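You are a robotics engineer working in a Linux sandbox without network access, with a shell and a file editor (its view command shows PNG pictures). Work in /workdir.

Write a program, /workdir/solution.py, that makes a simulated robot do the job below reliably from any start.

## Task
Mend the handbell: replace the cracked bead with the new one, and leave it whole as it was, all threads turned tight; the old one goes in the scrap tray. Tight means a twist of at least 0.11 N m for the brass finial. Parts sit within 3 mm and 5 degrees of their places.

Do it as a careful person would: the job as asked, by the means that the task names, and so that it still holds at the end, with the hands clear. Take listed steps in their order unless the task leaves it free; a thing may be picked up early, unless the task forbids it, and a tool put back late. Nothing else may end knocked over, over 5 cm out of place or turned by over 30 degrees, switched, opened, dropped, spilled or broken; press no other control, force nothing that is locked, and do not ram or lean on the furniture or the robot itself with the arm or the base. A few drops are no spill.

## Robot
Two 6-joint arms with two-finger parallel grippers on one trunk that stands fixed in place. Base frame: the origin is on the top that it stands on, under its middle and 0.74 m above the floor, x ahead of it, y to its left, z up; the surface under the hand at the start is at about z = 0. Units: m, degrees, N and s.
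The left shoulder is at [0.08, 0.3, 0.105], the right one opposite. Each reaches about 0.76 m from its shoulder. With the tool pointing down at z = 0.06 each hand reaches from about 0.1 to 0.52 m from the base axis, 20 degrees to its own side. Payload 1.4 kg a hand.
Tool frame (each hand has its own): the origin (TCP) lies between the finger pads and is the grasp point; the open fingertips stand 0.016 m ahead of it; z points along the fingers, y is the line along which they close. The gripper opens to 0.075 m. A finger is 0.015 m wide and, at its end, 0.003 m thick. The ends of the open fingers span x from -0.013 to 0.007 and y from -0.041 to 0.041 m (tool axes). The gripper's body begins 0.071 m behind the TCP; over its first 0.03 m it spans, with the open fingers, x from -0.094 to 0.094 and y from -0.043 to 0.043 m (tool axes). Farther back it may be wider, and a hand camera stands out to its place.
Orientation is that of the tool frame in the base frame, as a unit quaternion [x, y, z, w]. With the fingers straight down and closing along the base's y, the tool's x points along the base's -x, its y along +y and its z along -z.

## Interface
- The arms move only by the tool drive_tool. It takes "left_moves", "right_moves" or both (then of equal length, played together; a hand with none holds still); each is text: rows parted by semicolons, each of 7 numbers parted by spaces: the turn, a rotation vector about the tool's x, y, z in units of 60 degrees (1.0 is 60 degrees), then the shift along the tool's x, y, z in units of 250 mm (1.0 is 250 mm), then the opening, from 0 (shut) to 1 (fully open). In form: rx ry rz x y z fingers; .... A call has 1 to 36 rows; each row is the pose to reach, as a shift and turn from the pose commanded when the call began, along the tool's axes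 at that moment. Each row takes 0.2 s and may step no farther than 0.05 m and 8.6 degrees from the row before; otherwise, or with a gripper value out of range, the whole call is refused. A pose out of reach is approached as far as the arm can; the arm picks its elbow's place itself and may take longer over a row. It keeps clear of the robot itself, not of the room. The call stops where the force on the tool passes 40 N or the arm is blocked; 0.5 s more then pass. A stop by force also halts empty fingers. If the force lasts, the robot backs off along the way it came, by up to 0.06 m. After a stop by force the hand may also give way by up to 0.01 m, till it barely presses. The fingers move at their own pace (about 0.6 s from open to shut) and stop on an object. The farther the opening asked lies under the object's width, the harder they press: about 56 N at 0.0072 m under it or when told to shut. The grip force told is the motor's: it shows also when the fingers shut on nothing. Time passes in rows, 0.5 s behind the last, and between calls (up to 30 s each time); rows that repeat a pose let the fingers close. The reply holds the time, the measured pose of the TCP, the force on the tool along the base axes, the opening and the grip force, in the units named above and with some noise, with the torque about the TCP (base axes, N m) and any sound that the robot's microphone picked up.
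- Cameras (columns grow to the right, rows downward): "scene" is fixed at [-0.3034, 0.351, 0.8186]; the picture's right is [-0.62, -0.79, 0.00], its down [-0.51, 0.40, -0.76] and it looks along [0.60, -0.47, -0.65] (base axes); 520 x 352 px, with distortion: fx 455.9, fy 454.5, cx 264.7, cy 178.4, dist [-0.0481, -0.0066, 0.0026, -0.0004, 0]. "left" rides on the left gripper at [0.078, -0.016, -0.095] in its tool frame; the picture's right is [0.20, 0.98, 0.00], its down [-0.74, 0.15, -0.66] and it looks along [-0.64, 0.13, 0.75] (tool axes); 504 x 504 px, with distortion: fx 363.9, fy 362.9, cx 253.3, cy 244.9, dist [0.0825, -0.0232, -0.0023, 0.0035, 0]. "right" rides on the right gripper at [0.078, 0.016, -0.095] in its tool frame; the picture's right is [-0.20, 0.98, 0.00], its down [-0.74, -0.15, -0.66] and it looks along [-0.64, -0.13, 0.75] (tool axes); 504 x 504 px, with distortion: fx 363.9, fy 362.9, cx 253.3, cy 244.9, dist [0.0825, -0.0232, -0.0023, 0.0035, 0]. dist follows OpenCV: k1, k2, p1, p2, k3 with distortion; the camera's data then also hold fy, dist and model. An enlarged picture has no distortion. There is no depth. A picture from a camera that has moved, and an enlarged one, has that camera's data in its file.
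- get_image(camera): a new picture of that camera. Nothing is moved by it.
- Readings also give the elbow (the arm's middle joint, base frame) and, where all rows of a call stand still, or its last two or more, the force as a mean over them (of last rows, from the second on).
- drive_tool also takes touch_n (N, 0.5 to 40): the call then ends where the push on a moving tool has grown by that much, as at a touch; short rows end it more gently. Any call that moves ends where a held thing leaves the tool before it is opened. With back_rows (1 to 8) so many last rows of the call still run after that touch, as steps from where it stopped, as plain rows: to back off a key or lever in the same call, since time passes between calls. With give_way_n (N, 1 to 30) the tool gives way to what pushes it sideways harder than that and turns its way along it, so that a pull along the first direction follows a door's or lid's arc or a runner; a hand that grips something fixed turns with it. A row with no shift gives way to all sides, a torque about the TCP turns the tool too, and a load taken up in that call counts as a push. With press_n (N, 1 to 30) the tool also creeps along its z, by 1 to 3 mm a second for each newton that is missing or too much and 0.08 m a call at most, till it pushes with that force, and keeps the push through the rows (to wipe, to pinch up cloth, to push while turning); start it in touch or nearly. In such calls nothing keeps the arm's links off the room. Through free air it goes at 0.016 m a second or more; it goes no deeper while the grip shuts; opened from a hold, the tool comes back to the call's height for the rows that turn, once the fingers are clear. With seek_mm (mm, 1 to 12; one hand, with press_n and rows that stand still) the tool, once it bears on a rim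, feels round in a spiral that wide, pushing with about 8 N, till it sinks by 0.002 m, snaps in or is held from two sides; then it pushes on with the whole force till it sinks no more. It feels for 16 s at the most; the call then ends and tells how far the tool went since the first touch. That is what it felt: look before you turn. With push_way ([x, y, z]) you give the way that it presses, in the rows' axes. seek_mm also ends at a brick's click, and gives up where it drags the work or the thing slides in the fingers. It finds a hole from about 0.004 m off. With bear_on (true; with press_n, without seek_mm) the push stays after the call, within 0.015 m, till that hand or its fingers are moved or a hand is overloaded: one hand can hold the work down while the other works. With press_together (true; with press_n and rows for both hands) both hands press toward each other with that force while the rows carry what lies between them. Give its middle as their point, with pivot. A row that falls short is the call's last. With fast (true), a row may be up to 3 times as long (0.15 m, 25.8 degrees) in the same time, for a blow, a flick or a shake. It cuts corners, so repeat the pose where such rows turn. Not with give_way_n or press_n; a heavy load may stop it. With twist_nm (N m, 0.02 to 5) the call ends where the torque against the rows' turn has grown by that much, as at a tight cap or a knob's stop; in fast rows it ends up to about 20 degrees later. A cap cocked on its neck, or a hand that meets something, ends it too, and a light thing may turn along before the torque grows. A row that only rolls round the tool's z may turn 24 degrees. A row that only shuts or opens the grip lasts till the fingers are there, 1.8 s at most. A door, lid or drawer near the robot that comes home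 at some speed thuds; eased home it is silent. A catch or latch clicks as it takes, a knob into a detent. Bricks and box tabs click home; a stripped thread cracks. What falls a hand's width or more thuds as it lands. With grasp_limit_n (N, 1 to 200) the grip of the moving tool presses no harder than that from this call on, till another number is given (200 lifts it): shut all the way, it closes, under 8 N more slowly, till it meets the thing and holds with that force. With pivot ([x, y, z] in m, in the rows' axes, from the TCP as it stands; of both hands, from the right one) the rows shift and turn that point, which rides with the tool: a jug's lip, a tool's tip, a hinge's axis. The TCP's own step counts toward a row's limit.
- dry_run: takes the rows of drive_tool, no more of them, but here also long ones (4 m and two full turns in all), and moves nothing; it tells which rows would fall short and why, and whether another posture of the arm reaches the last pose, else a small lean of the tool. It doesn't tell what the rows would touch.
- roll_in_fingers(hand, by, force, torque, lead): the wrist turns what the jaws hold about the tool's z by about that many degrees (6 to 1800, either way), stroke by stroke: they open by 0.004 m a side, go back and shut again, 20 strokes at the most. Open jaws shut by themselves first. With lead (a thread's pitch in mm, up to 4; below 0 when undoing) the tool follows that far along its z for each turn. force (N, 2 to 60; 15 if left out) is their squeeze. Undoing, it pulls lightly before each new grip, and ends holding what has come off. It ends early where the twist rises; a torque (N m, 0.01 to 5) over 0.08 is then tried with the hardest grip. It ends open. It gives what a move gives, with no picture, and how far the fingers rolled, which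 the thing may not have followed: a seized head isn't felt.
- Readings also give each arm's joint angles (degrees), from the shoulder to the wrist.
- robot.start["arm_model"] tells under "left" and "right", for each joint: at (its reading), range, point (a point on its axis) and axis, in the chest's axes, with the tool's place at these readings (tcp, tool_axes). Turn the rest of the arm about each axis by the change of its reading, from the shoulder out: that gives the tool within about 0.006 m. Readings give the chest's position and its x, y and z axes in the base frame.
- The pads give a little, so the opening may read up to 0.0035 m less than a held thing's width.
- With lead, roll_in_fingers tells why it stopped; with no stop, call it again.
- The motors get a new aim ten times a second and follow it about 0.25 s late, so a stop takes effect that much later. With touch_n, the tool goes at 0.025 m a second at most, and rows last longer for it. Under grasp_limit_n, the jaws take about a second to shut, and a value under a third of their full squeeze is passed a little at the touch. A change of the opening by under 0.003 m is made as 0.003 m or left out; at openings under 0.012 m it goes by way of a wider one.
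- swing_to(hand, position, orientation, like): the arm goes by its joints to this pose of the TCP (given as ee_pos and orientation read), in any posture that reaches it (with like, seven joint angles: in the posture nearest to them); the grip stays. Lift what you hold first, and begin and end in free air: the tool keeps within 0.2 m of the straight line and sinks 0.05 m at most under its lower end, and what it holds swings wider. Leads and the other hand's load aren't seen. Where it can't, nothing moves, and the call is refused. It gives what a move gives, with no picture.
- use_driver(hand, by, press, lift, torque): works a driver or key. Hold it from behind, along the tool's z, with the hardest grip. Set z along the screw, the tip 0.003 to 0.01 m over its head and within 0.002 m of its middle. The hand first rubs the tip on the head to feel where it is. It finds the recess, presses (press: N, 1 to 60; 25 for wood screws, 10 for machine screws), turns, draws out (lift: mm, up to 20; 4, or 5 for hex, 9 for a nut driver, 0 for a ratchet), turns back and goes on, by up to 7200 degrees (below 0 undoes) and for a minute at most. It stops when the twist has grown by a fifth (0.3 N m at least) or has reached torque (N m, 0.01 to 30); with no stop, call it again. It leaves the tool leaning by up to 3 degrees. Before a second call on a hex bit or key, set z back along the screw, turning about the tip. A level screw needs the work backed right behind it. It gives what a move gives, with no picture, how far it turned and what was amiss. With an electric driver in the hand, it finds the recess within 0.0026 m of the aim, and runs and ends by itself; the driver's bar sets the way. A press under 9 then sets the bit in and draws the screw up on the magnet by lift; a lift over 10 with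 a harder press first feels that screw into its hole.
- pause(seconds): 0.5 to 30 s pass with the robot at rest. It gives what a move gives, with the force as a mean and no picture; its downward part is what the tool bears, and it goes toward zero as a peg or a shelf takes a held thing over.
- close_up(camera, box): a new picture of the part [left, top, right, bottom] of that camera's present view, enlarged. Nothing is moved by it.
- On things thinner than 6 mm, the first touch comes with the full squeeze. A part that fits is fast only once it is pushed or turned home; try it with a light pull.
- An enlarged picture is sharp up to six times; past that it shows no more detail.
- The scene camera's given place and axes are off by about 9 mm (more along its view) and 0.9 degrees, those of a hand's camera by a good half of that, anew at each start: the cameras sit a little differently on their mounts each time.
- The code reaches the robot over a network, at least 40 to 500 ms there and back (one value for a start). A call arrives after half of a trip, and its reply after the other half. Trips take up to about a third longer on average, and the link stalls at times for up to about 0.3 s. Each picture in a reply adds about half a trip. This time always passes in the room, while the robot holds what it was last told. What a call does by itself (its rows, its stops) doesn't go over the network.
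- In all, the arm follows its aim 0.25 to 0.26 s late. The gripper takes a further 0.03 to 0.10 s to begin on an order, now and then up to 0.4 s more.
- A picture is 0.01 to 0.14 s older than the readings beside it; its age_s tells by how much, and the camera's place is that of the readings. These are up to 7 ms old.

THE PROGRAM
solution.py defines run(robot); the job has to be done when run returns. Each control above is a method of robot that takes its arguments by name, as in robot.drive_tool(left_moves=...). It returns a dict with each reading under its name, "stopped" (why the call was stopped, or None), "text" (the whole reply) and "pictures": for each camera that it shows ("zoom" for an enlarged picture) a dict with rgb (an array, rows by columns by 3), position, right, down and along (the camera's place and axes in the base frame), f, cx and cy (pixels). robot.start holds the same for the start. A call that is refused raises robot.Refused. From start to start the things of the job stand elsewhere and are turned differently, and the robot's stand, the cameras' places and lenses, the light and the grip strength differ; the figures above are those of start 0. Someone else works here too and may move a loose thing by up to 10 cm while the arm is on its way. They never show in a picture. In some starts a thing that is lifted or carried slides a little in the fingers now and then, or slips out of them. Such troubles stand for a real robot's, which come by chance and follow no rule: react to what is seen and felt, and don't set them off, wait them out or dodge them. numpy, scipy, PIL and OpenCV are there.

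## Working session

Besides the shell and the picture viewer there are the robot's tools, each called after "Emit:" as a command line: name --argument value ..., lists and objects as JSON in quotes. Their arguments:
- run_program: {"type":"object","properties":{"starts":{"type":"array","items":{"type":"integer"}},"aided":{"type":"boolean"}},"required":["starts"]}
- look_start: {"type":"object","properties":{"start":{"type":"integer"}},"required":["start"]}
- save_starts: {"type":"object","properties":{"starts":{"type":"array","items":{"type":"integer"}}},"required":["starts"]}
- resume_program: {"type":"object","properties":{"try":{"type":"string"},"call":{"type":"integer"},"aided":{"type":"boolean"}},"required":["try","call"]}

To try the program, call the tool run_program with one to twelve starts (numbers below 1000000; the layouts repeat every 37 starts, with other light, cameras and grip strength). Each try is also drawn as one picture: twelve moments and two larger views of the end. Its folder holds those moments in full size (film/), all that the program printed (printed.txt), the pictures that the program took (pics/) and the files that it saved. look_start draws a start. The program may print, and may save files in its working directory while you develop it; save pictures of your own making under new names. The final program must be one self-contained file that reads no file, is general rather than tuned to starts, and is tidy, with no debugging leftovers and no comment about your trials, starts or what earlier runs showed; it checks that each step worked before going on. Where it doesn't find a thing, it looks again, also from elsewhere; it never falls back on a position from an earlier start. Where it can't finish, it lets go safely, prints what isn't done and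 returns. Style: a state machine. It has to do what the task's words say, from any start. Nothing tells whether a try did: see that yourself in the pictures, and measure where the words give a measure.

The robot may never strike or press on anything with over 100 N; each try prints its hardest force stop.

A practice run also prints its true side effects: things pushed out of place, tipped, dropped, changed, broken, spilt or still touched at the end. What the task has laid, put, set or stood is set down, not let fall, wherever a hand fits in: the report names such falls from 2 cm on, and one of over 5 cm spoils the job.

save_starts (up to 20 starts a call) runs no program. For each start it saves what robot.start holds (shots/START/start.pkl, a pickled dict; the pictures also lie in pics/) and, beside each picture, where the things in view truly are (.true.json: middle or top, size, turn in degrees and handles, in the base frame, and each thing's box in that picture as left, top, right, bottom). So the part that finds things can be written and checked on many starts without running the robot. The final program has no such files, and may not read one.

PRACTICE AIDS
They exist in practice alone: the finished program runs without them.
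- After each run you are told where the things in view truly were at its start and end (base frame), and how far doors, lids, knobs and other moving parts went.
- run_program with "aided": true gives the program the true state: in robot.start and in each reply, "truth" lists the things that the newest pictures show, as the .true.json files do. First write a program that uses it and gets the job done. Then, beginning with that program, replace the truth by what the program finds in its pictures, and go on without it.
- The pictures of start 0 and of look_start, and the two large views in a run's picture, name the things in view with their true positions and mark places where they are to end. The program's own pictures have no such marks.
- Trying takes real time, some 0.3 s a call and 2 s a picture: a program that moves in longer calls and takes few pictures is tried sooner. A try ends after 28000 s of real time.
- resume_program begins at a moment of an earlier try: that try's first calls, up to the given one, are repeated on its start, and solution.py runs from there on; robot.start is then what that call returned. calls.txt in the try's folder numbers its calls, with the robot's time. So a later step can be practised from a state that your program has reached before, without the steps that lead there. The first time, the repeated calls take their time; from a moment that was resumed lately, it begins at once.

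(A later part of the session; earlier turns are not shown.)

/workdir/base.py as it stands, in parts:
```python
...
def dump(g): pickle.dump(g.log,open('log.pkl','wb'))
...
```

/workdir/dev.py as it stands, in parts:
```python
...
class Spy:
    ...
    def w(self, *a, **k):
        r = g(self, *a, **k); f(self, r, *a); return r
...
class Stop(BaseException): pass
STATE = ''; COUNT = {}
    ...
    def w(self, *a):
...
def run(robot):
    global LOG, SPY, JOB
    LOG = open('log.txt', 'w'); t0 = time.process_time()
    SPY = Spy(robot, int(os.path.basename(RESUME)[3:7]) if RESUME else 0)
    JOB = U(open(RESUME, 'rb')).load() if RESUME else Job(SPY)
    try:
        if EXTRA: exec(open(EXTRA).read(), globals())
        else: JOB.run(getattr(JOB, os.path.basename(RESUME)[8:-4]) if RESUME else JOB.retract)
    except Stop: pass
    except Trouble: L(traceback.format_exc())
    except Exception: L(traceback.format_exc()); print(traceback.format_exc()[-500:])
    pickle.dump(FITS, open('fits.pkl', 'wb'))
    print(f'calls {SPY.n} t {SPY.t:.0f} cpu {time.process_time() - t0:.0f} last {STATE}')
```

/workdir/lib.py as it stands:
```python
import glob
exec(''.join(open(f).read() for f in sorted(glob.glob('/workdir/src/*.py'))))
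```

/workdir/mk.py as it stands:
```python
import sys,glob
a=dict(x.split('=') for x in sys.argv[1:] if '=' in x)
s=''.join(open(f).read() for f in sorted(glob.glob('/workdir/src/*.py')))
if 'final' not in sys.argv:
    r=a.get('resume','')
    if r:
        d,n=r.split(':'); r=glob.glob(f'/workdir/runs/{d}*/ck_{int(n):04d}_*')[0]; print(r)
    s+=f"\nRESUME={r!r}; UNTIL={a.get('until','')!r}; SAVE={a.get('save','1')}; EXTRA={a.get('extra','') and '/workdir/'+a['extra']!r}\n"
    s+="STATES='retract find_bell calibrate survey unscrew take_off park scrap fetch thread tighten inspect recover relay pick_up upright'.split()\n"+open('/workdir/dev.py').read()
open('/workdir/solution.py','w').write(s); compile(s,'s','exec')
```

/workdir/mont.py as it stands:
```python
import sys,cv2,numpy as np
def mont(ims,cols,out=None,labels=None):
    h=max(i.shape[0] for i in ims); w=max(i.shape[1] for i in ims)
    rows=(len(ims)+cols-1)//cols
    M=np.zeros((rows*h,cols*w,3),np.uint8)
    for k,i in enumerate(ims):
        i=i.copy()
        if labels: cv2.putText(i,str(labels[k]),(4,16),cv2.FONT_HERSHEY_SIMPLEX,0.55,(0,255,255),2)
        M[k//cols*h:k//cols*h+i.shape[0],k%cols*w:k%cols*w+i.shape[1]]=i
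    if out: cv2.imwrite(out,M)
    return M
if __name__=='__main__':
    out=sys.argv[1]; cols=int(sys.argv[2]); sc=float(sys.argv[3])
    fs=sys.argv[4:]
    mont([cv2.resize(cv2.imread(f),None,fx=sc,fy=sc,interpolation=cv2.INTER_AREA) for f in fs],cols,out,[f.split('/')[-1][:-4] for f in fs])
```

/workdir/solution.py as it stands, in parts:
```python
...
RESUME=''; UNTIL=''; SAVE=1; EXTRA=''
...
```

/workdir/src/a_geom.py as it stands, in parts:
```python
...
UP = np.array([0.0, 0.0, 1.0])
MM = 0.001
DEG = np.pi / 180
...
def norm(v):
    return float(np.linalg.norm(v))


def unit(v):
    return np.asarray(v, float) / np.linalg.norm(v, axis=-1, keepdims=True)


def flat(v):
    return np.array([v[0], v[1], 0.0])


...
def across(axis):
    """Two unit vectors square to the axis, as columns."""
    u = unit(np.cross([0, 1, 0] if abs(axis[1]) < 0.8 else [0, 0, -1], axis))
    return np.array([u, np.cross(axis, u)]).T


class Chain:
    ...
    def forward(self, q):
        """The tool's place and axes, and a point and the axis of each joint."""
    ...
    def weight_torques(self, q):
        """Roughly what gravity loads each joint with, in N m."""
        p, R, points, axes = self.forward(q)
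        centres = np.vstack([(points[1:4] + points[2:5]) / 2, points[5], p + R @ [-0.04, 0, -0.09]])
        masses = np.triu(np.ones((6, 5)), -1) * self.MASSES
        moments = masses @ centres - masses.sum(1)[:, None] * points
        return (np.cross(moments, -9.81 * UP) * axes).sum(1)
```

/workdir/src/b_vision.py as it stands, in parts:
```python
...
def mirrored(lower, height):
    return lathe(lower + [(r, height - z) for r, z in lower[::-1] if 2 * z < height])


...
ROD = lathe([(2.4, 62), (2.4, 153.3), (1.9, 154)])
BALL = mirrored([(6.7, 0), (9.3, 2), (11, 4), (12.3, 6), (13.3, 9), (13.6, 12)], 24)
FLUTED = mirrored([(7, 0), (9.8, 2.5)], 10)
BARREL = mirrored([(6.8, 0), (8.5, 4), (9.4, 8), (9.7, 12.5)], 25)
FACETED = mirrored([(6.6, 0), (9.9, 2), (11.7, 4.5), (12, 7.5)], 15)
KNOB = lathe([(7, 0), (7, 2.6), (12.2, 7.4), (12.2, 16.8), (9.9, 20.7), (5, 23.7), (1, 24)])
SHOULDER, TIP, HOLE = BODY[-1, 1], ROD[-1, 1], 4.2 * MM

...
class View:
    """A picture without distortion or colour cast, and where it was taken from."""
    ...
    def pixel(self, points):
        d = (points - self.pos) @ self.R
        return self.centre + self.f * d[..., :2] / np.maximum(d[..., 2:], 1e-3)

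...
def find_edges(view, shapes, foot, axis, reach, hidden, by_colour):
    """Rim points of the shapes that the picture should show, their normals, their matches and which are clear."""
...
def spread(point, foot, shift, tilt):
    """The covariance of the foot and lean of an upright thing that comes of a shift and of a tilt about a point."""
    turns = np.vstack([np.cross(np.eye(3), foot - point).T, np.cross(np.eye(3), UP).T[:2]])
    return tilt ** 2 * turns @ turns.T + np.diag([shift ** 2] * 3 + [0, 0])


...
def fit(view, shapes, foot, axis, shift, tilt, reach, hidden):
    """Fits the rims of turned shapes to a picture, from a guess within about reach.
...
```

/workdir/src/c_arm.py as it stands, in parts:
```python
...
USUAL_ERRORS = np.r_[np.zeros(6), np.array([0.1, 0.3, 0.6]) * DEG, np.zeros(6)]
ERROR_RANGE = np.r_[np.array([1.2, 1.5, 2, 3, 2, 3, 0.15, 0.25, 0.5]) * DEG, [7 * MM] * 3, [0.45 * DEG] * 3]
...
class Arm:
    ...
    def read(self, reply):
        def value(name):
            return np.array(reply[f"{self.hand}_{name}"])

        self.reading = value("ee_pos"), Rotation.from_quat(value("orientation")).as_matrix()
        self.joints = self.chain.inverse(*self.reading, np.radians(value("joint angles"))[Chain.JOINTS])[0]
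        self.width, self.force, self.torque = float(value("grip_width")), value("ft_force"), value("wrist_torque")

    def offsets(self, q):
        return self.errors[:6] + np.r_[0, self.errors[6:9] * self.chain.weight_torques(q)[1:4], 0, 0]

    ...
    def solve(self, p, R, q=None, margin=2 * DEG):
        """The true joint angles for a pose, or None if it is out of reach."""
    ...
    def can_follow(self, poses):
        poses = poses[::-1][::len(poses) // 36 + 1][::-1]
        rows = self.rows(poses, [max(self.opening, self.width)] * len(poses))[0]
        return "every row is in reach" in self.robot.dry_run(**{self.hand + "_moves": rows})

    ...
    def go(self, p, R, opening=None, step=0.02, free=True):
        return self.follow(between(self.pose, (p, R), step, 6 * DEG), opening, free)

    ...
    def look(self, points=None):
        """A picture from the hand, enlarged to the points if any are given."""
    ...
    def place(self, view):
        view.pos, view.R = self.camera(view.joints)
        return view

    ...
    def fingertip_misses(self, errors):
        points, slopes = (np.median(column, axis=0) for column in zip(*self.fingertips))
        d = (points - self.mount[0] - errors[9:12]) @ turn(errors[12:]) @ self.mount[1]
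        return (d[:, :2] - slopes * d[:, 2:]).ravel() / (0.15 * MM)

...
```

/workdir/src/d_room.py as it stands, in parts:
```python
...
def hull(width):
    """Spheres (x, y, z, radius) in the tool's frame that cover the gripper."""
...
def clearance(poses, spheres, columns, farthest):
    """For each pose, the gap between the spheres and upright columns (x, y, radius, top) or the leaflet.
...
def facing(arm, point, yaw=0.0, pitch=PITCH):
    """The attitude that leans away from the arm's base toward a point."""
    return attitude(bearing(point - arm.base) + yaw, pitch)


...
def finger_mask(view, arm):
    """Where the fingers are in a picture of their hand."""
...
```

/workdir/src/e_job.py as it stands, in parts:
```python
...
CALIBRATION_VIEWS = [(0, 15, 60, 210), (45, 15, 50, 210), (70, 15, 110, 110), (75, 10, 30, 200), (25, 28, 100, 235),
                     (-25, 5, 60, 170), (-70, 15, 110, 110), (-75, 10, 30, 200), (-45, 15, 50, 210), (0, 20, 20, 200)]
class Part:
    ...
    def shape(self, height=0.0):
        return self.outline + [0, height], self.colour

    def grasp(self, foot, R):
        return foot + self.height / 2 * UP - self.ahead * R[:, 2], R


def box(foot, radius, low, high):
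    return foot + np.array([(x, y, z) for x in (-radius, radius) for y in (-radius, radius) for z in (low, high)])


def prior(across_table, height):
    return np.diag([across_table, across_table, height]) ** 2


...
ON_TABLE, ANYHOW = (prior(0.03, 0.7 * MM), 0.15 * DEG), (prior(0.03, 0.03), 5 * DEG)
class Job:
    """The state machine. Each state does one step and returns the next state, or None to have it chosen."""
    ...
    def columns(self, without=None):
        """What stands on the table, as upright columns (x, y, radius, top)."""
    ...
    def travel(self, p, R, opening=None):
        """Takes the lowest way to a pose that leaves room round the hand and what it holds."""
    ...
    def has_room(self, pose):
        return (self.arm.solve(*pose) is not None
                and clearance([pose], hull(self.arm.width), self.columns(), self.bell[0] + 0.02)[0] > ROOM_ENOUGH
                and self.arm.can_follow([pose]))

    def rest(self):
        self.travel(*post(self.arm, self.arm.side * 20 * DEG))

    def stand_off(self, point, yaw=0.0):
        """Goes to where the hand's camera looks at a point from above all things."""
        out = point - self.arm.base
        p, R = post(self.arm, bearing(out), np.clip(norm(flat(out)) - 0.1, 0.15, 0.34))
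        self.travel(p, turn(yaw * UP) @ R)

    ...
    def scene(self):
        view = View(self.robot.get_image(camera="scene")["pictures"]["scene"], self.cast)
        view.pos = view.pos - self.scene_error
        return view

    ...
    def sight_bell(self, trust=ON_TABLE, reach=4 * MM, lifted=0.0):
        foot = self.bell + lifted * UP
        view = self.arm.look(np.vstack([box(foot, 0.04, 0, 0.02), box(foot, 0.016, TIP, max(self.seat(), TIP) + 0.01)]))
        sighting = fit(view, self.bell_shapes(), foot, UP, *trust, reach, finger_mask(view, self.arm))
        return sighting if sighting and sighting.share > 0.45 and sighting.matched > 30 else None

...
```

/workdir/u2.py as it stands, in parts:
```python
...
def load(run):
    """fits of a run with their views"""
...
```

View /workdir/v/m.png

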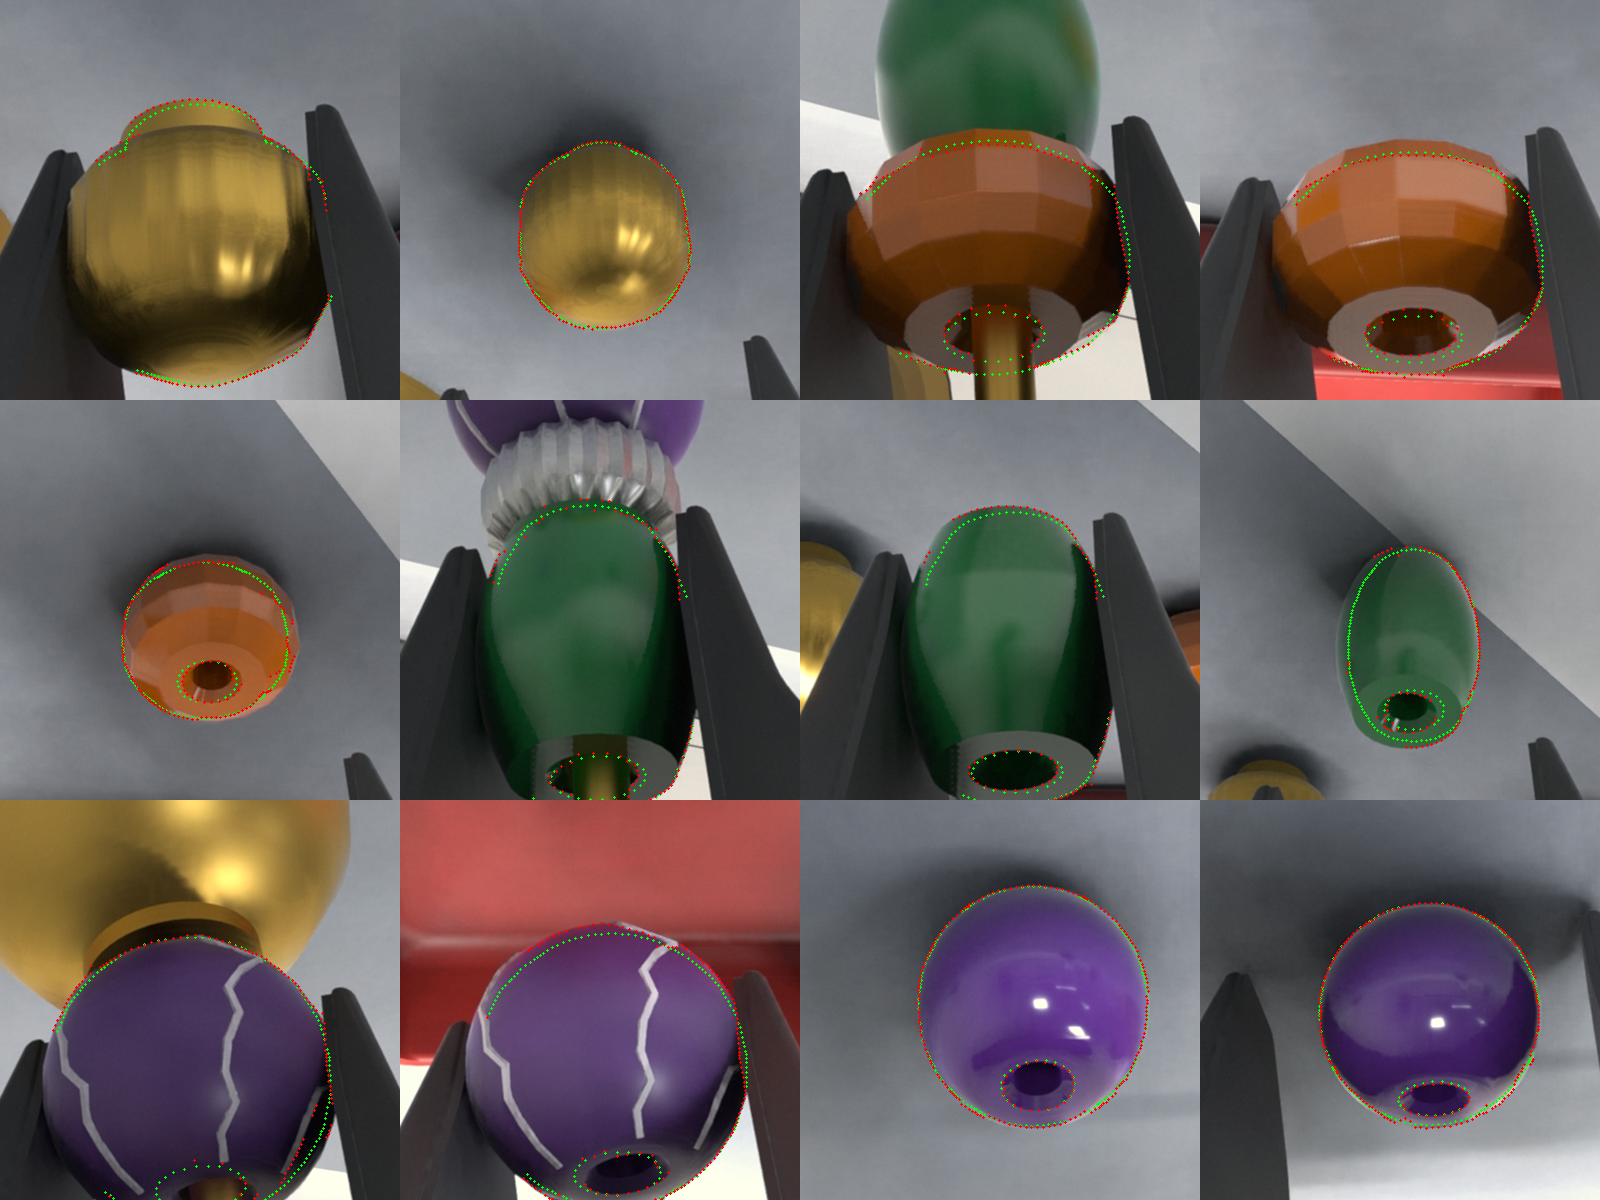

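```bash
cd /workdir && python - <<'E'
s=open('src/b_vision.py').read()
s=s.replace("BARREL = mirrored([(6.8, 0), (8.5, 4), (9.4, 8), (9.7, 12.5)], 25)","BARREL = mirrored([(7.3, 0), (9.1, 4), (10.1, 8), (10.5, 12.5)], 25)")
s=s.replace("FACETED = mirrored([(6.6, 0), (9.9, 2), (11.7, 4.5), (12, 7.5)], 15)","FACETED = mirrored([(7, 0), (10.2, 1.8), (11.8, 4.5), (12.4, 7.5)], 15)")
s=s.replace("4.2 * MM","4.0 * MM")
open('src/b_vision.py','w').write(s)
s=open('dev.py').read()
s=s.replace("    try:\n        if EXTRA","""    for p in JOB.wanted + [JOB.cracked]:
        q = [x for x in [Job.__new__(Job)]][0]; p.outline = {'purple': BALL, 'gold': KNOB, 'silver': FLUTED, 'green': BARREL, 'orange': FACETED}[p.colour]; p.width = 2 * p.outline[:, 0].max()
    try:
        if EXTRA""".replace("q = [x for x in [Job.__new__(Job)]][0]; ",""))
open('dev.py','w').write(s)
E
cat > x1.py <<'E'
j=JOB; arm=j.arm; STATE='data'
def keep(name,view):
    cv2.imwrite(f'keep_{SPY.n:04d}_{name}.png',np.clip(view.rgb[...,::-1]*0.85,0,255).astype('u1'))
    KEEP.append(dict(n=SPY.n,name=name,f=view.f,centre=view.centre,pos=view.pos,R=view.R,silver=[p.place for p in j.wanted if p.colour=='silver']))
KEEP=[]
j.rest(); v=j.scene(); keep('scene',v)
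sil=[p for p in j.wanted if p.colour=='silver']
if 'start3' in RESUME: sil[0].place=np.array([0.188,-0.2545,0])
for p in sil:
    u=v.pixel(p.place).astype(int).tolist(); z=View(SPY.close_up(camera='scene',box=[u[0]-50,u[1]-50,u[0]+50,u[1]+50])['pictures']['zoom'],j.cast); z.pos=v.pos; keep('scenezoom',z)
    j.stand_off(p.place); keep('post',arm.look())
for p in j.wanted:
    if p.place is None: continue
    for yaw,pitch,h in [(0,20,35),(50,20,35),(50,30,20),(-50,10,60),(-50,20,20),(0,35,15),(0,20,4)]:
        pose=p.grasp(p.place+h*MM*UP,facing(arm,p.place,yaw*DEG,pitch*DEG))
        if arm.solve(*pose) is None or clearance([pose],hull(0.06),j.columns(p),0.3)[0]<0.005 or not arm.can_follow([pose]): continue
        try: j.travel(*pose,0.06)
        except Trouble: continue
        view=arm.look(box(p.place,0.022,0,p.height)); s=fit(view,[p.shape()],flat(p.place),UP,*ON_TABLE,4*MM,finger_mask(view,arm))
        FITS[-1]['stand']=p.name
    arm.go(arm.pose[0]+0.04*UP,arm.pose[1])
for yaw,pitch,back,h in CALIBRATION_VIEWS+[(0,20,0,190),(0,20,0,150),(40,20,10,100),(-40,20,10,100),(0,20,0,100)]:
    R=facing(arm,j.bell,yaw*DEG,pitch*DEG); pose=(j.bell+MM*(h*UP+back*unit(flat(R[:,0]))),R)
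    if not j.has_room(pose): continue
    try: j.travel(*pose,0.075)
    except Trouble: continue
    j.sight_bell(); FITS[-1]['stand']='bell'
pickle.dump(KEEP,open('keep.pkl','wb'))
E
python mk.py resume=024_start3:300 extra=x1.py; ls runs/024_start1/ck*fetch*
```

```text
/workdir/runs/024_start3/ck_0300_fetch.pkl
runs/024_start1/ck_0257_fetch.pkl
```

Emit:
resume_program --try "024_start3" --call 311

```text
start 3: the program ran to its end; ended at 474 s after 4 calls; force stops 0; side effects: none; picture: runs/025_start3/film.png
truly, at the start (base frame, m): brass bell middle [0.337, -0.097, 0.077], turned -151.0 degrees; new bead middle [0.308, -0.19, 0.012], turned -121.0 degrees; silver fluted bead middle [0.337, -0.097, 0.091], turned -151.0 degrees; green barrel bead middle [0.337, -0.097, 0.108], turned -151.0 degrees; orange faceted bead middle [0.337, -0.097, 0.128], turned -151.0 degrees; brass finial middle [0.337, -0.097, 0.158], turned -151.0 degrees; cracked bead middle [0.337, -0.097, 0.074], turned -151.0 degrees; scrap top [0.285, 0.037, 0.004], turned 43.0 degrees; teal stone middle [0.37, 0.395, 0.009], turned -90.0 degrees; blue stone middle [0.37, 0.455, 0.008], turned -90.0 degrees; pink bead stock jar middle [0.63, -0.46, 0.054], turned -81.0 degrees; scrap tray middle [0.285, 0.037, 0.012], turned 43.0 degrees; leaflet middle [0.598, 0.046, 0.133], turned -91.0 degrees; leaflet middle [0.594, 0.64, 0.133], turned -90.0 degrees
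truly, at the end (base frame, m): brass bell middle [0.34, -0.099, 0.077], turned -150.0 degrees; new bead middle [0.34, -0.099, 0.074], turned -93.0 degrees; silver fluted bead middle [0.196, -0.256, 0.005], turned -176.0 degrees; green barrel bead middle [0.185, -0.112, 0.013], turned -128.0 degrees; orange faceted bead middle [0.205, -0.038, 0.008], turned -125.0 degrees; silver fluted bead middle [0.232, -0.148, 0.005], turned -141.0 degrees; brass finial middle [0.238, -0.095, 0.012], turned -149.0 degrees; cracked bead middle [0.293, 0.036, 0.016], turned -147.0 degrees; scrap top [0.285, 0.037, 0.004], turned 43.0 degrees; teal stone middle [0.37, 0.395, 0.009], turned -90.0 degrees; scrap tray middle [0.285, 0.037, 0.012], turned 43.0 degrees; pink bead stock jar middle [0.63, -0.46, 0.054], turned -81.0 degrees
calls 304 t 473 cpu 0 last data
```

Emit:
resume_program --try "024_start3" --call 300

```text
start 3: the program ran to its end; ended at 599 s after 190 calls; force stops 0; side effects: none; picture: runs/026_start3/film.png
truly, at the start (base frame, m): brass bell middle [0.337, -0.097, 0.077], turned -151.0 degrees; new bead middle [0.308, -0.19, 0.012], turned -121.0 degrees; silver fluted bead middle [0.337, -0.097, 0.091], turned -151.0 degrees; green barrel bead middle [0.337, -0.097, 0.108], turned -151.0 degrees; orange faceted bead middle [0.337, -0.097, 0.128], turned -151.0 degrees; brass finial middle [0.337, -0.097, 0.158], turned -151.0 degrees; cracked bead middle [0.337, -0.097, 0.074], turned -151.0 degrees; scrap top [0.285, 0.037, 0.004], turned 43.0 degrees; teal stone middle [0.37, 0.395, 0.009], turned -90.0 degrees; blue stone middle [0.37, 0.455, 0.008], turned -90.0 degrees; pink bead stock jar middle [0.63, -0.46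, 0.054], turned -81.0 degrees; scrap tray middle [0.285, 0.037, 0.012], turned 43.0 degrees; leaflet middle [0.598, 0.046, 0.133], turned -91.0 degrees; leaflet middle [0.594, 0.64, 0.133], turned -90.0 degrees
truly, at the end (base frame, m): brass bell middle [0.34, -0.099, 0.077], turned -150.0 degrees; new bead middle [0.34, -0.099, 0.074], turned -93.0 degrees; silver fluted bead middle [0.276, -0.271, 0.005], turned -178.0 degrees; green barrel bead middle [0.185, -0.112, 0.013], turned -128.0 degrees; orange faceted bead middle [0.205, -0.038, 0.008], turned -125.0 degrees; silver fluted bead middle [0.164, -0.194, 0.005], turned -139.0 degrees; brass finial middle [0.238, -0.095, 0.012], turned -149.0 degrees; cracked bead middle [0.293, 0.036, 0.016], turned -147.0 degrees; scrap top [0.285, 0.037, 0.004], turned 43.0 degrees; scrap tray middle [0.285, 0.037, 0.012], turned 43.0 degrees; teal stone middle [0.37, 0.395, 0.009], turned -90.0 degrees; leaflet middle [0.598, 0.046, 0.133], turned -91.0 degrees
calls 490 t 599 cpu 6 last data
```

```bash
cd /workdir && tail -5 runs/026_start3/log.txt | cut -c1-150; ls runs/026_start3 | grep -c raw; python mk.py resume=024_start1:257 extra=x1.py; grep -A14 "== #257" runs/024_start1/log.txt | cut -c1-140 | head -8
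```

```text
  #482 fit purplex3  d[-0.1 -1.5  0.1] axis[ 0.1 -0.1] n222 share 0.82
  #485 drive r 16  p[331.8 -91.3 102.3] w75.0 F[-3.5 -4.1 -2. ] Tz0.05  
  #486 fit purplex3  d[-0.6  0.   0.7] axis[ 0. -0.] n223 share 0.82
  #489 drive r 9  p[343.  -92.2 103. ] w75.0 F[-5.1 -2.1 -2.3] Tz-0.05  
  #490 fit purplex3  d[-0.3 -1.2  0.1] axis[ 0.1 -0.2] n201 share 0.82
42
/workdir/runs/024_start1/ck_0257_fetch.pkl
== #257 fetch t=494 held=None stack=0
!! trouble the right arm finds no free way
Traceback (most recent call last):
  File "solution.py", line 1340, in run
    else: JOB.run(getattr(JOB, os.path.basename(RESUME)[8:-4]) if RESUME else JOB.retract)
          ~~~~~~~^^^^^^^^^^^^^^^^^^^^^^^^^^^^^^^^^^^^^^^^^^^^^^^^^^^^^^^^^^^^^^^^^^^^^^^^^
  File "solution.py", line 1233, in run
    state = state() or self.choose()
```

Emit:
resume_program --try "024_start1" --call 257

```text
start 1: the program ran to its end; ended at 695 s after 174 calls; force stops 1, the hardest at 49 N; side effects: none; picture: runs/027_start1/film.png
truly, at the start (base frame, m): brass bell middle [0.26, -0.14, 0.077], turned -117.0 degrees; new bead middle [0.211, -0.167, 0.012], turned -90.0 degrees; silver fluted bead middle [0.26, -0.14, 0.091], turned -117.0 degrees; green barrel bead middle [0.26, -0.14, 0.108], turned -117.0 degrees; orange faceted bead middle [0.26, -0.14, 0.128], turned -117.0 degrees; brass finial middle [0.26, -0.14, 0.158], turned -117.0 degrees; cracked bead middle [0.26, -0.14, 0.074], turned -117.0 degrees; scrap top [0.36, 0.048, 0.004], turned 126.0 degrees; teal stone middle [0.37, 0.445, 0.009], turned -90.0 degrees; pink bead stock jar middle [0.63, -0.41, 0.054], turned -81.0 degrees; scrap tray middle [0.36, 0.048, 0.012], turned 126.0 degrees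; leaflet middle [0.548, -0.033, 0.133], turned -90.0 degrees; leaflet middle [0.594, 0.69, 0.133], turned -90.0 degrees
truly, at the end (base frame, m): brass bell middle [0.261, -0.133, 0.077], turned -114.0 degrees; new bead middle [0.211, -0.167, 0.012], turned -90.0 degrees; silver fluted bead middle [0.144, -0.064, 0.005], turned -81.0 degrees; green barrel bead middle [0.168, -0.007, 0.013], turned -100.0 degrees; orange faceted bead middle [0.27, -0.229, 0.008], turned -133.0 degrees; silver fluted bead middle [0.169, -0.105, 0.005], turned -90.0 degrees; brass finial middle [0.215, -0.065, 0.012], turned -107.0 degrees; cracked bead middle [0.363, 0.051, 0.016], turned -113.0 degrees; scrap top [0.36, 0.048, 0.004], turned 126.0 degrees; scrap tray middle [0.36, 0.048, 0.012], turned 126.0 degrees; teal stone middle [0.37, 0.445, 0.009], turned -90.0 degrees; leaflet middle [0.548, -0.033, 0.133], turned -90.0 degrees
calls 431 t 694 cpu 6 last data
```

```bash
cd /workdir && grep -n -B3 -A2 -i "force\|stop" runs/027_start1/log.txt | cut -c1-170 | head -20; ls runs/026_start3 runs/027_start1 | grep keep_; python mont.py v/m.jpg 4 0.8 runs/026_start3/keep_*{zoom,post}.png runs/027_start1/keep_*{zoom,post}.png
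```

```text
4-  #270 drive r 3  p[ 129.4 -171.2  223.3] w40.6 F[ 0.2 -1.6 -1.5] Tz-0.02  
5-  #273 drive r 11  p[138.9 -77.4  15.7] w59.4 F[ 1.2 -5.8 22.3] Tz0.02  
6-  #274 fit silverx1  d[-2.   0.7 -0.1] axis[-0. -0.] n130 share 0.96
7:  #277 drive r 11  p[139.2 -77.6  16.5] w59.2 F[-0.3 -4.3 17.1] Tz0.06 stopped in row 2 (right hand): the force on the tool passed its limit at 49 N (the readings are f
8-  #280 drive r 11  p[144.4 -69.6  33.3] w59.7 F[-3.9 -2.9 -2.5] Tz-0.05  
9-  #281 fit silverx1  d[-1.2  5.2  0.2] axis[-0. -0.] n104 share 0.75
keep_0303_scene.png
keep_0304_scenezoom.png
keep_0307_post.png
keep_0308_scenezoom.png
keep_0311_post.png
keep_0260_scene.png
keep_0261_scenezoom.png
keep_0264_post.png
keep_0265_scenezoom.png
keep_0268_post.png
```

View /workdir/v/m.jpg

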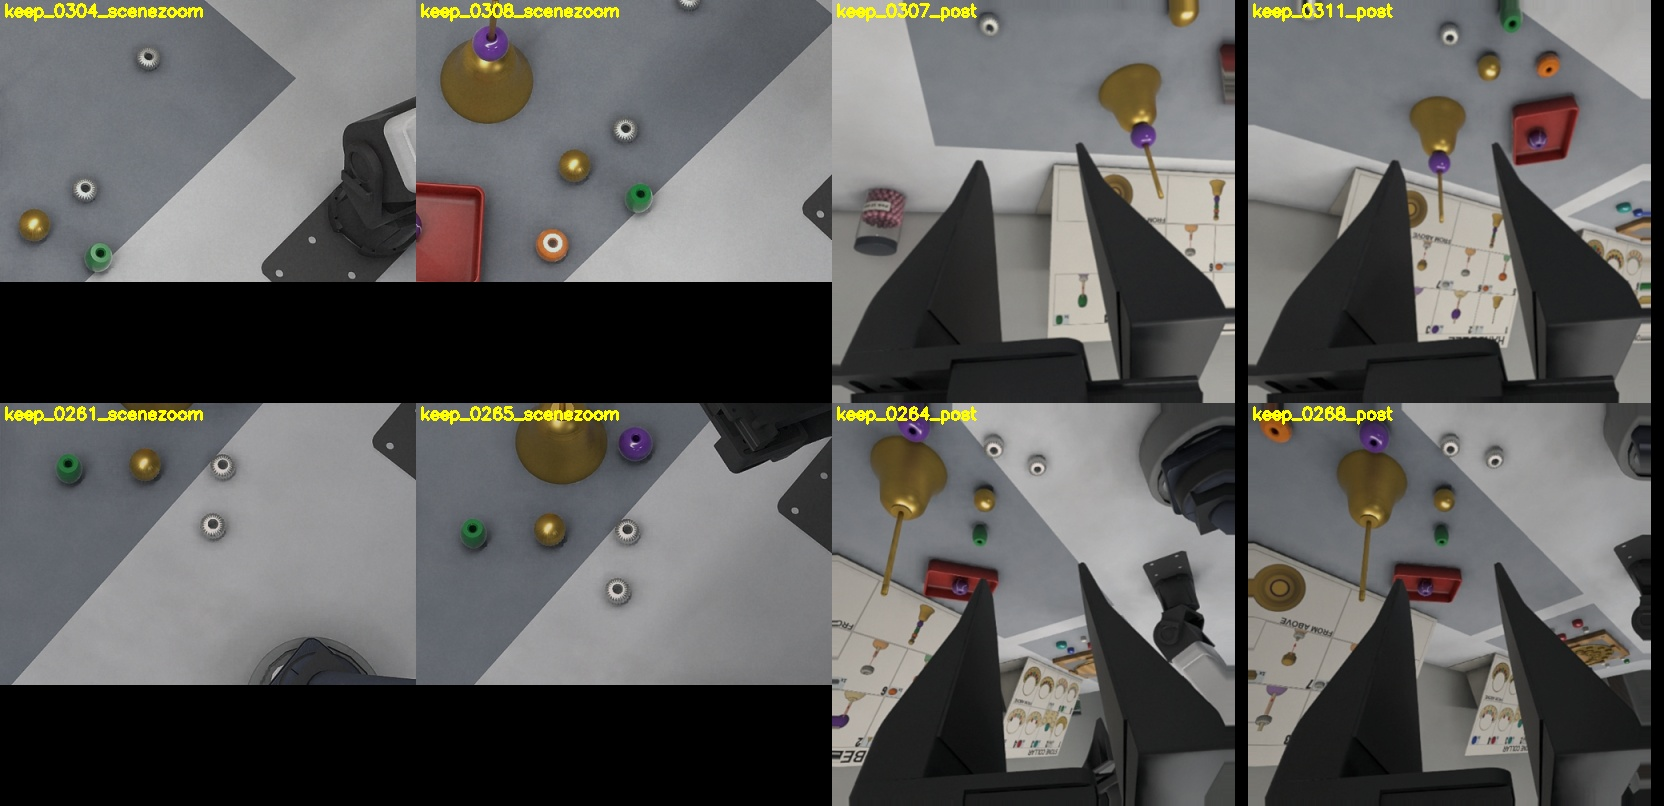

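```bash
cd /workdir && head -24 runs/027_start1/log.txt | cut -c1-330; grep -E "held|part |== " runs/024_start1/log.txt | cut -c1-140 | tail -32; grep -A7 "park t=.*lower" runs/024_start1/log.txt | cut -c1-120
```

```text
  #259 drive r 21  p[ 238.6 -357.9  223.4] w40.6 F[-0.4  2.5 -4. ] Tz-0.04  
  #263 drive r 18  p[ 106.6 -156.5  223.1] w40.6 F[0.6 0.4 1.8] Tz-0.07  
  #267 drive r 6  p[ 129.5 -170.8  223.4] w40.6 F[2.  1.  2.7] Tz0.01  
  #270 drive r 3  p[ 129.4 -171.2  223.3] w40.6 F[ 0.2 -1.6 -1.5] Tz-0.02  
  #273 drive r 11  p[138.9 -77.4  15.7] w59.4 F[ 1.2 -5.8 22.3] Tz0.02  
  #274 fit silverx1  d[-2.   0.7 -0.1] axis[-0. -0.] n130 share 0.96
  #277 drive r 11  p[139.2 -77.6  16.5] w59.2 F[-0.3 -4.3 17.1] Tz0.06 stopped in row 2 (right hand): the force on the tool passed its limit at 49 N (the readings are from after the stop); the commanded pose is now the measured one 
  #280 drive r 11  p[144.4 -69.6  33.3] w59.7 F[-3.9 -2.9 -2.5] Tz-0.05  
  #281 fit silverx1  d[-1.2  5.2  0.2] axis[-0. -0.] n104 share 0.75
  #284 drive r 19  p[139.1 -64.3  78. ] w59.7 F[ 0.6  1.  -0.4] Tz0.07  
  #285 fit silverx1  d[1.5 0.5 0. ] axis[0. 0.] n115 share 0.90
  #288 drive r 4  p[137.4 -65.6  35.8] w59.7 F[1.8 5.  1.6] Tz0.06  
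  #289 fit silverx1  d[1.1 0.4 0.4] axis[-0. -0.] n128 share 0.96
  #292 drive r 11  p[140.1 -69.3  31.5] w59.7 F[0.2 4.2 1.4] Tz-0.07  
  #293 fit silverx1  d[0.5 0.7 0.8] axis[-0. -0.] n130 share 0.97
  #296 drive r 5  p[141.7 -67.7  20.8] w59.7 F[-2.8 -2.9 -1. ] Tz-0.04  
  #297 fit silverx1  d[0.6 1.7 0.5] axis[-0. -0.] n129 share 0.93
  #298 drive r 3  p[141.4 -67.1  61.2] w59.7 F[-0.1  0.5 -3. ] Tz-0.03  
  #301 drive r 7  p[257.2 -23.4  54.8] w59.7 F[-4.  -4.7 -2.1] Tz0.07  
  #302 fit greenx1  d[ 0.9 -1.   0.1] axis[0. 0.] n169 share 0.99
  #305 drive r 11  p[254.2 -21.8  81.1] w59.7 F[-3.6 -4.5 -2.2] Tz0.07  
  #306 fit greenx1  d[ 1.5 -2.4  0.2] axis[ 0. -0.] n176 share 1.00
  #309 drive r 4  p[253.4 -22.8  37.1] w59.7 F[ 3.9  4.2 -0.3] Tz0.05  
  #310 fit greenx1  d[-0.3 -1.2  0.5] axis[ 0. -0.] n170 share 1.00
== #6 find_bell t=11 held=None stack=6
== #13 calibrate t=18 held=None stack=6
== #43 survey t=49 held=None stack=6
== #51 unscrew t=60 held=None stack=6
== #155 park t=335 held=finial stack=5
   held finial [ 2.3 -0.  18.1] [-19.9  -0.  -53.7] err[6.1 0.4 0.2] tilt 1 yaw -106.0
   part finial [222.8 -63.6  -0.6] err[ 7.8  1.4 -0.6] tilt 0 yaw -107.0
== #163 take_off t=347 held=None stack=5
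   held upper silver bead [ 1.8  0.  17.3] [-19.8   0.1 -53.8] err[ 6.6 -3.   0. ] tilt 0 yaw -114.0
== #171 park t=360 held=upper silver bead stack=4
   held upper silver bead [ 1.8  0.  17.3] [-19.8   0.1 -53.8] err[ 5.7 -0.6  0.3] tilt 0 yaw -92.0
   part upper silver bead [ 175.2 -107.6    0.9] err[ 6.2 -0.6  0.9] tilt 0 yaw -91.0
== #177 take_off t=371 held=None stack=4
   held orange bead [ 2.   0.  18.2] [-19.2   0.2 -54. ] err[ 6.6 -2.1 -1. ] tilt 0 yaw -113.0
== #190 park t=390 held=orange bead stack=3
   held orange bead [ 3.1 -0.  19.8] [-19.5   0.3 -53.9] err[ 5.6 -3.  -2.1] tilt 0 yaw -133.0
   part orange bead [ 276.4 -234.1   -0.5] err[ 6.4 -5.1 -1. ] tilt 0 yaw -133.0
== #198 take_off t=401 held=None stack=3
   held green bead [ 3.1 -0.  19.7] [-19.1  -0.6 -54. ] err[ 5.6 -1.2 -2.3] tilt 0 yaw -115.0
== #209 park t=419 held=green bead stack=2
   held green bead [ 1.7 -0.  20.6] [-19.   -0.9 -54.1] err[ 8.1  1.6 -2.8] tilt 1 yaw -98.0
   part green bead [264.6 -23.    1.1] err[6.6 1.  0.6] tilt 0 yaw -98.0
== #217 take_off t=430 held=None stack=2
   held lower silver bead [ 1.2 -0.  17.2] [-19.7   0.1 -53.8] err[ 6.6 -2.5 -0.9] tilt 0 yaw -113.0
== #227 park t=448 held=lower silver bead stack=1
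   held lower silver bead [ 1.2 -0.  17.2] [-19.7   0.1 -53.8] err[ 5.8  1.  -0.1] tilt 0 yaw -82.0
   part lower silver bead [150.1 -63.    1.2] err[6.1 1.  1.2] tilt 0 yaw -81.0
== #233 take_off t=459 held=None stack=1
   held cracked bead [ 8.6 -0.  20.1] [-21.3   1.5 -53.2] err[ 4.7 -2.4 -1.8] tilt 4 yaw -124.0
== #248 scrap t=481 held=cracked bead stack=0
   held cracked bead [ 6.3 -0.  21.1] [-21.8   1.4 -53. ] err[ 8.9 -2.7 -0.9] tilt 7 yaw -113.0
== #257 fetch t=494 held=None stack=0
== #227 park t=448 held=lower silver bead stack=1
  #230 drive r 12  p[143.7 -67.4  51.6] w18.7 F[0.1 1.7 2.4] Tz-0.07  
   held lower silver bead [ 1.2 -0.  17.2] [-19.7   0.1 -53.8] err[ 5.8  1.  -0.1] tilt 0 yaw -82.0
  #231 drive r 4  p[141.1 -67.9  19. ] w18.7 F[ 1.2 -0.9  2.3] Tz0.02  
  #232 drive r 4  p[140.9 -67.8  16.8] w18.7 F[-1.7 -4.4 13. ] Tz-0.02  
  #233 drive r 9  p[138.9 -67.9  51.6] w33.8 F[ 0.2 -0.3 -3.4] Tz0.00  
   part lower silver bead [150.1 -63.    1.2] err[6.1 1.  1.2] tilt 0 yaw -81.0
== #233 take_off t=459 held=None stack=1
```

```bash
cd /workdir && cat > u4.py <<'E'
import lib, pickle, sys, types, os
from lib import *
from u2 import load
def views(run):
    F=pickle.load(open(f'{run}/fits.pkl','rb'))
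    if F and 'mask' not in F[0]:
        F=load(run)
        for f in F: f['hidden']=finger_mask(f['view'],types.SimpleNamespace(pose=f['pose'],width=f['w']))
        return F
    for f in F:
        im=cv2.imread(f"{run}/raw_{f['n']:04d}.png")[...,::-1]/0.85-1
        v=View(dict(rgb=im,f=f['f'],cx=f['centre'][0],cy=f['centre'][1],position=f['pos'],right=f['R'][:,0],down=f['R'][:,1],along=f['R'][:,2]),np.ones(3))
        v.joints=f['joints']; f['view']=v; f['hidden']=cv2.imdecode(f['mask'],0)
    return F
def load_job(path):
    class U(pickle.Unpickler):
        def persistent_load(s,i): return None if i=='robot' else getattr(lib,i)
    return U(open(path,'rb')).load()
def kind(o,c):
    h=round((o[-1,1]-o[0,1])*1000)
    return {62:'BODY',92:'ROD',10:'FLUTED',25:'BARREL',15:'FACETED'}.get(h) or ('BALL' if c=='purple' else 'KNOB')
if __name__=='__main__':
  PR={k:getattr(lib,k).copy() for k in 'BODY ROD BALL FLUTED BARREL FACETED KNOB'.split()}
  sets=[]
  for runs,ck in [(['026_start3','024_start3'],'024_start3/ck_0300_fetch.pkl'),(['027_start1','024_start1'],'024_start1/ck_0257_fetch.pkl')]:
    arm=load_job('runs/'+ck).arm; V=[]
    for r in runs:
        for f in views('runs/'+r):
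            if not f['ok']: continue
            if r[:3]=='024':
                if f['state']=='calibrate': f['stand']='first'
                elif f['state']=='take_off' and len(f['shapes'])>1: f['stand']='s%d'%len(f['shapes'])
                else: continue
            f['kinds']=[(kind(o,c),0.0 if kind(o,c)=='ROD' else o[0,1],c) for o,c in f['shapes']]
            f['cam']=(f['R'].T@(f['foot']-f['pos']),f['R'].T@f['axis']); V.append(f)
    sets.append((arm,V,{}))
  idx={}
  for k,o in PR.items():
    for i in range(1,len(o)-1):
        m=len(o)-1-i if k in('BALL','FLUTED','BARREL','FACETED') else i
        idx[k,i]=idx.setdefault((k,min(i,m)),len(set(idx.values())))
  NP=len(set(idx.values()))+1
  for it in range(5):
    rows=[]; col=NP; stats={}
    for arm,V,places in sets:
        e0=col; col+=15; sc={}
        rows.append(({e0+i:np.eye(15)[i]/ERROR_RANGE for i in range(15)},-(arm.errors-USUAL_ERRORS)/ERROR_RANGE)); arm.col=e0; arm.sc=sc
        if arm.fingertips and 'free' not in sys.argv:
            m=arm.fingertip_misses(arm.errors); rows.append(({e0+i:(arm.fingertip_misses(arm.errors+1e-6*np.eye(15)[i])-m)/1e-6 for i in range(15)},-m))
        for f in V:
            v=arm.place(f['view']); shapes=[(PR[k]+[0,z],c) for k,z,c in f['kinds']]
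            foot,axis=v.pos+v.R@f['cam'][0],v.R@f['cam'][1]; f['col']=None
            if it==0:
                s=fit(v,shapes,foot,UP,prior(0.01,0.002),0.7*DEG,3*MM,f['hidden'])
                if s is None or s.share<0.5: f['bad']=1; continue
                foot,axis=s.foot,s.axis; f['cam']=(v.R.T@(foot-v.pos),v.R.T@axis)
            if f.get('bad'): continue
            if norm(flat(foot)-places.setdefault(f['stand'],flat(foot)))>0.012: f['stand']+='x'; places.setdefault(f['stand'],flat(foot))
            P,N,off,cl,outer=find_edges(v,shapes,foot,axis,0.5*MM,f['hidden'],False)
            P,N,off,outer=P[cl],N[cl],off[cl],outer[cl]; u=v.pixel(P); lean=across(axis); d=lambda m:((v.pixel(P+1e-5*m)-u)*N).sum(1)/1e-5
            scale=v.f/np.linalg.norm(P-v.pos,axis=1); fine=np.maximum(0.5,0.2*MM*scale); w=np.sqrt(0.1)/fine/(1+(off/fine/(1.5+3*(it<2)))**2)
            z=(P-foot)@axis; rad=P-foot-z[:,None]*axis; r=np.linalg.norm(rad,axis=1); dr=d(unit(rad))
            blk={col+i:d(np.eye(3)[i]+0*P)*w for i in range(3)}; blk.update({col+3+i:d(np.cross(np.cross(axis,lean[:,i]),P-foot))*w for i in range(2)})
            for j in range(len(P)):
                if not outer[j]: blk.setdefault(NP-1,np.zeros(len(P)))[j]=dr[j]*w[j]; continue
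                best=None
                for k,z0,c in f['kinds']:
                    o=PR[k][1:-1]+[0,z0]; a,e=o[:-1],np.diff(o,axis=0); t=np.clip(((np.array([r[j],z[j]])-a)*e).sum(1)/(e*e).sum(1),0,1); dd=np.linalg.norm(a+t[:,None]*e-[r[j],z[j]],axis=1); i=dd.argmin()
                    if best is None or dd[i]<best[0]: best=(dd[i],k,i+1,t[i])
                _,k,i,t=best; stats.setdefault(k,[]).append(off[j]/scale[j]*1000)
                for ii,tt in((i,1-t),(i+1,t)): blk.setdefault(idx[k,ii],np.zeros(len(P)))[j]+=tt*dr[j]*w[j]
            rows.append((blk,off*w))
            if f['stand'] not in sc: sc[f['stand']]=col+5; extra=2
            else: extra=0
            W=np.linalg.inv(np.linalg.cholesky(spread(v.pos,foot,0.6*MM,0.15*DEG)))
            _,R,points,hinges=arm.chain.forward(v.joints+arm.offsets(v.joints)); bj=np.c_[np.cross(hinges,foot-points),np.cross(hinges,axis)[:,:2]]
            J=np.zeros((15,5)); J[:6],J[6:9]=bj,bj[1:4]*arm.chain.weight_torques(v.joints)[1:4,None]; J[9:12,:3],J[12:]=R.T,np.c_[np.cross(R.T,foot-v.pos),np.cross(R.T,axis)[:,:2]]
            blk={e0+i:W@J[i] for i in range(15)}; blk.update({col+i:W[:,i] for i in range(5)}); blk.update({sc[f['stand']]+i:-W[:,i] for i in range(2)})
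            res=np.r_[foot-places[f['stand']],axis[:2]]; f['res']=res; rows.append((blk,-W@res)); f['col']=col; f['now']=(foot,axis,lean); col+=5+extra
    H=np.zeros((col,col)); g=np.zeros(col)
    for blk,b in rows:
        c=list(blk); A=np.array([blk[i] for i in c]).T; H[np.ix_(c,c)]+=A.T@A; g[c]+=A.T@b
    H[np.arange(NP),np.arange(NP)]+=(0.5*MM)**-2
    x=np.linalg.solve(H,g)
    for (k,i),c in idx.items(): PR[k][i,0]+=x[c]
    lib.HOLE+=x[NP-1]
    for arm,V,places in sets:
        for f in V:
            if f['col'] is None: continue
            v=f['view']; foot,axis,lean=f['now']; c=f['col']; f['cam']=(v.R.T@(foot+x[c:c+3]-v.pos),v.R.T@unit(axis+lean@x[c+3:c+5]))
        arm.errors=arm.errors+x[arm.col:arm.col+15]
        for s,c in arm.sc.items(): places[s]=places[s]+flat(x[c:c+2])
    print(it,{k:'%.2f±%.2f'%(np.median(v),1.48*np.median(np.abs(v))) for k,v in stats.items()})
  np.set_printoptions(precision=2,suppress=True,linewidth=200)
  for k,o in PR.items(): print(k,[tuple(float(round(x*1000,2)) for x in p) for p in o[1:-1]])
  print('HOLE',lib.HOLE)
  for arm,V,places in sets:
    res=np.array([f['res'] for f in V if f['col'] is not None]); print(len(res),len(V),'rms',res.std(0)*[1000,1000,1000,57,57],'errors',arm.errors[:9]/DEG,arm.errors[9:12]*1000,arm.errors[12:]/DEG,'first',places['first'],'tipmiss',arm.fingertip_misses(arm.errors)*0.15)
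E
python u4.py; python u4.py free | tail -10
```

```text
0 {'BARREL': '-0.06±0.19', 'FACETED': '0.03±0.20', 'KNOB': '0.01±0.11', 'BODY': '0.06±0.18', 'ROD': '-0.04±0.08', 'BALL': '0.01±0.21', 'FLUTED': '0.03±0.17'}
1 {'BARREL': '-0.02±0.15', 'FACETED': '0.02±0.22', 'KNOB': '0.00±0.10', 'BODY': '0.01±0.11', 'ROD': '-0.00±0.08', 'BALL': '-0.01±0.23', 'FLUTED': '-0.01±0.15'}
2 {'BARREL': '-0.01±0.12', 'FACETED': '0.02±0.21', 'KNOB': '0.00±0.11', 'BODY': '-0.00±0.11', 'ROD': '0.00±0.09', 'BALL': '-0.02±0.23', 'FLUTED': '-0.01±0.14'}
3 {'BARREL': '-0.01±0.12', 'FACETED': '0.02±0.21', 'KNOB': '0.00±0.10', 'BODY': '-0.00±0.11', 'ROD': '0.01±0.09', 'BALL': '-0.01±0.22', 'FLUTED': '-0.01±0.14'}
4 {'BARREL': '-0.00±0.11', 'FACETED': '0.02±0.20', 'KNOB': '0.00±0.10', 'BODY': '0.00±0.11', 'ROD': '0.00±0.08', 'BALL': '-0.00±0.22', 'FLUTED': '-0.01±0.14'}
BODY [(38.12, 0.0), (35.22, 4.1), (29.82, 12.7), (25.28, 23.6), (22.65, 38.0), (20.27, 49.5), (15.25, 56.6), (8.7, 59.9), (8.5, 62.0)]
ROD [(2.42, 62.0), (2.32, 153.3), (0.34, 154.0)]
BALL [(7.52, 0.0), (9.66, 2.0), (11.09, 4.0), (12.26, 6.0), (13.31, 9.0), (13.73, 12.0), (13.31, 15.0), (12.26, 18.0), (11.09, 20.0), (9.66, 22.0), (7.52, 24.0)]
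FLUTED [(7.35, 0.0), (9.81, 2.5), (9.81, 7.5), (7.35, 10.0)]
BARREL [(7.64, 0.0), (9.03, 4.0), (9.9, 8.0), (10.24, 12.5), (9.9, 17.0), (9.03, 21.0), (7.64, 25.0)]
FACETED [(7.28, 0.0), (10.25, 1.8), (11.97, 4.5), (12.37, 7.5), (11.97, 10.5), (10.25, 13.2), (7.28, 15.0)]
KNOB [(7.01, 0.0), (7.0, 2.6), (12.03, 7.4), (12.19, 16.8), (10.12, 20.7), (5.28, 23.7), (1.44, 24.0)]
HOLE 0.004067991356576943
57 57 rms [0.67 0.78 0.65 0.09 0.08] errors [-0.03 -0.82  0.15  2.02  0.47  2.35  0.01  0.17  0.1 ] [-6.05  3.46  3.46] [1.02 0.5  0.29] first [ 0.33 -0.1   0.  ] tipmiss [ 0.03 -0.09 -0.   -0.1 ]
59 61 rms [0.44 0.5  0.51 0.05 0.08] errors [ 0.05 -0.08 -1.04 -0.38  2.65  1.58  0.02  0.18  0.37] [-2.14 -2.41  5.5 ] [-0.06  0.57 -0.86] first [ 0.26 -0.14  0.  ] tipmiss [ 0.18 -0.18 -0.51  0.31]
BODY [(38.15, 0.0), (35.23, 4.1), (29.82, 12.7), (25.3, 23.6), (22.67, 38.0), (20.3, 49.5), (15.29, 56.6), (8.7, 59.9), (8.56, 62.0)]
ROD [(2.42, 62.0), (2.33, 153.3), (0.65, 154.0)]
BALL [(7.58, 0.0), (9.7, 2.0), (11.15, 4.0), (12.29, 6.0), (13.33, 9.0), (13.74, 12.0), (13.33, 15.0), (12.29, 18.0), (11.15, 20.0), (9.7, 22.0), (7.58, 24.0)]
FLUTED [(7.45, 0.0), (9.87, 2.5), (9.87, 7.5), (7.45, 10.0)]
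BARREL [(7.69, 0.0), (9.05, 4.0), (9.92, 8.0), (10.27, 12.5), (9.92, 17.0), (9.05, 21.0), (7.69, 25.0)]
FACETED [(7.26, 0.0), (10.34, 1.8), (12.01, 4.5), (12.41, 7.5), (12.01, 10.5), (10.34, 13.2), (7.26, 15.0)]
KNOB [(7.06, 0.0), (6.92, 2.6), (12.05, 7.4), (12.22, 16.8), (10.2, 20.7), (5.45, 23.7), (1.48, 24.0)]
HOLE 0.004089720780727985
57 57 rms [0.64 0.61 0.62 0.08 0.08] errors [ 0.03 -0.83  1.33  1.28  0.49  2.51  0.01  0.09  0.07] [-7.    2.6   0.12] [0.98 0.51 0.03] first [ 0.33 -0.1   0.  ] tipmiss [ 0.83 -3.04 -0.21 -2.6 ]
59 61 rms [0.39 0.37 0.43 0.05 0.06] errors [ 0.04 -0.8  -0.25 -0.53  2.55  0.67  0.08  0.16  0.13] [-1.86  0.62  3.7 ] [0.01 0.63 0.01] first [ 0.26 -0.14  0.  ] tipmiss [-0.64 -0.05 -2.76 -0.26]
```

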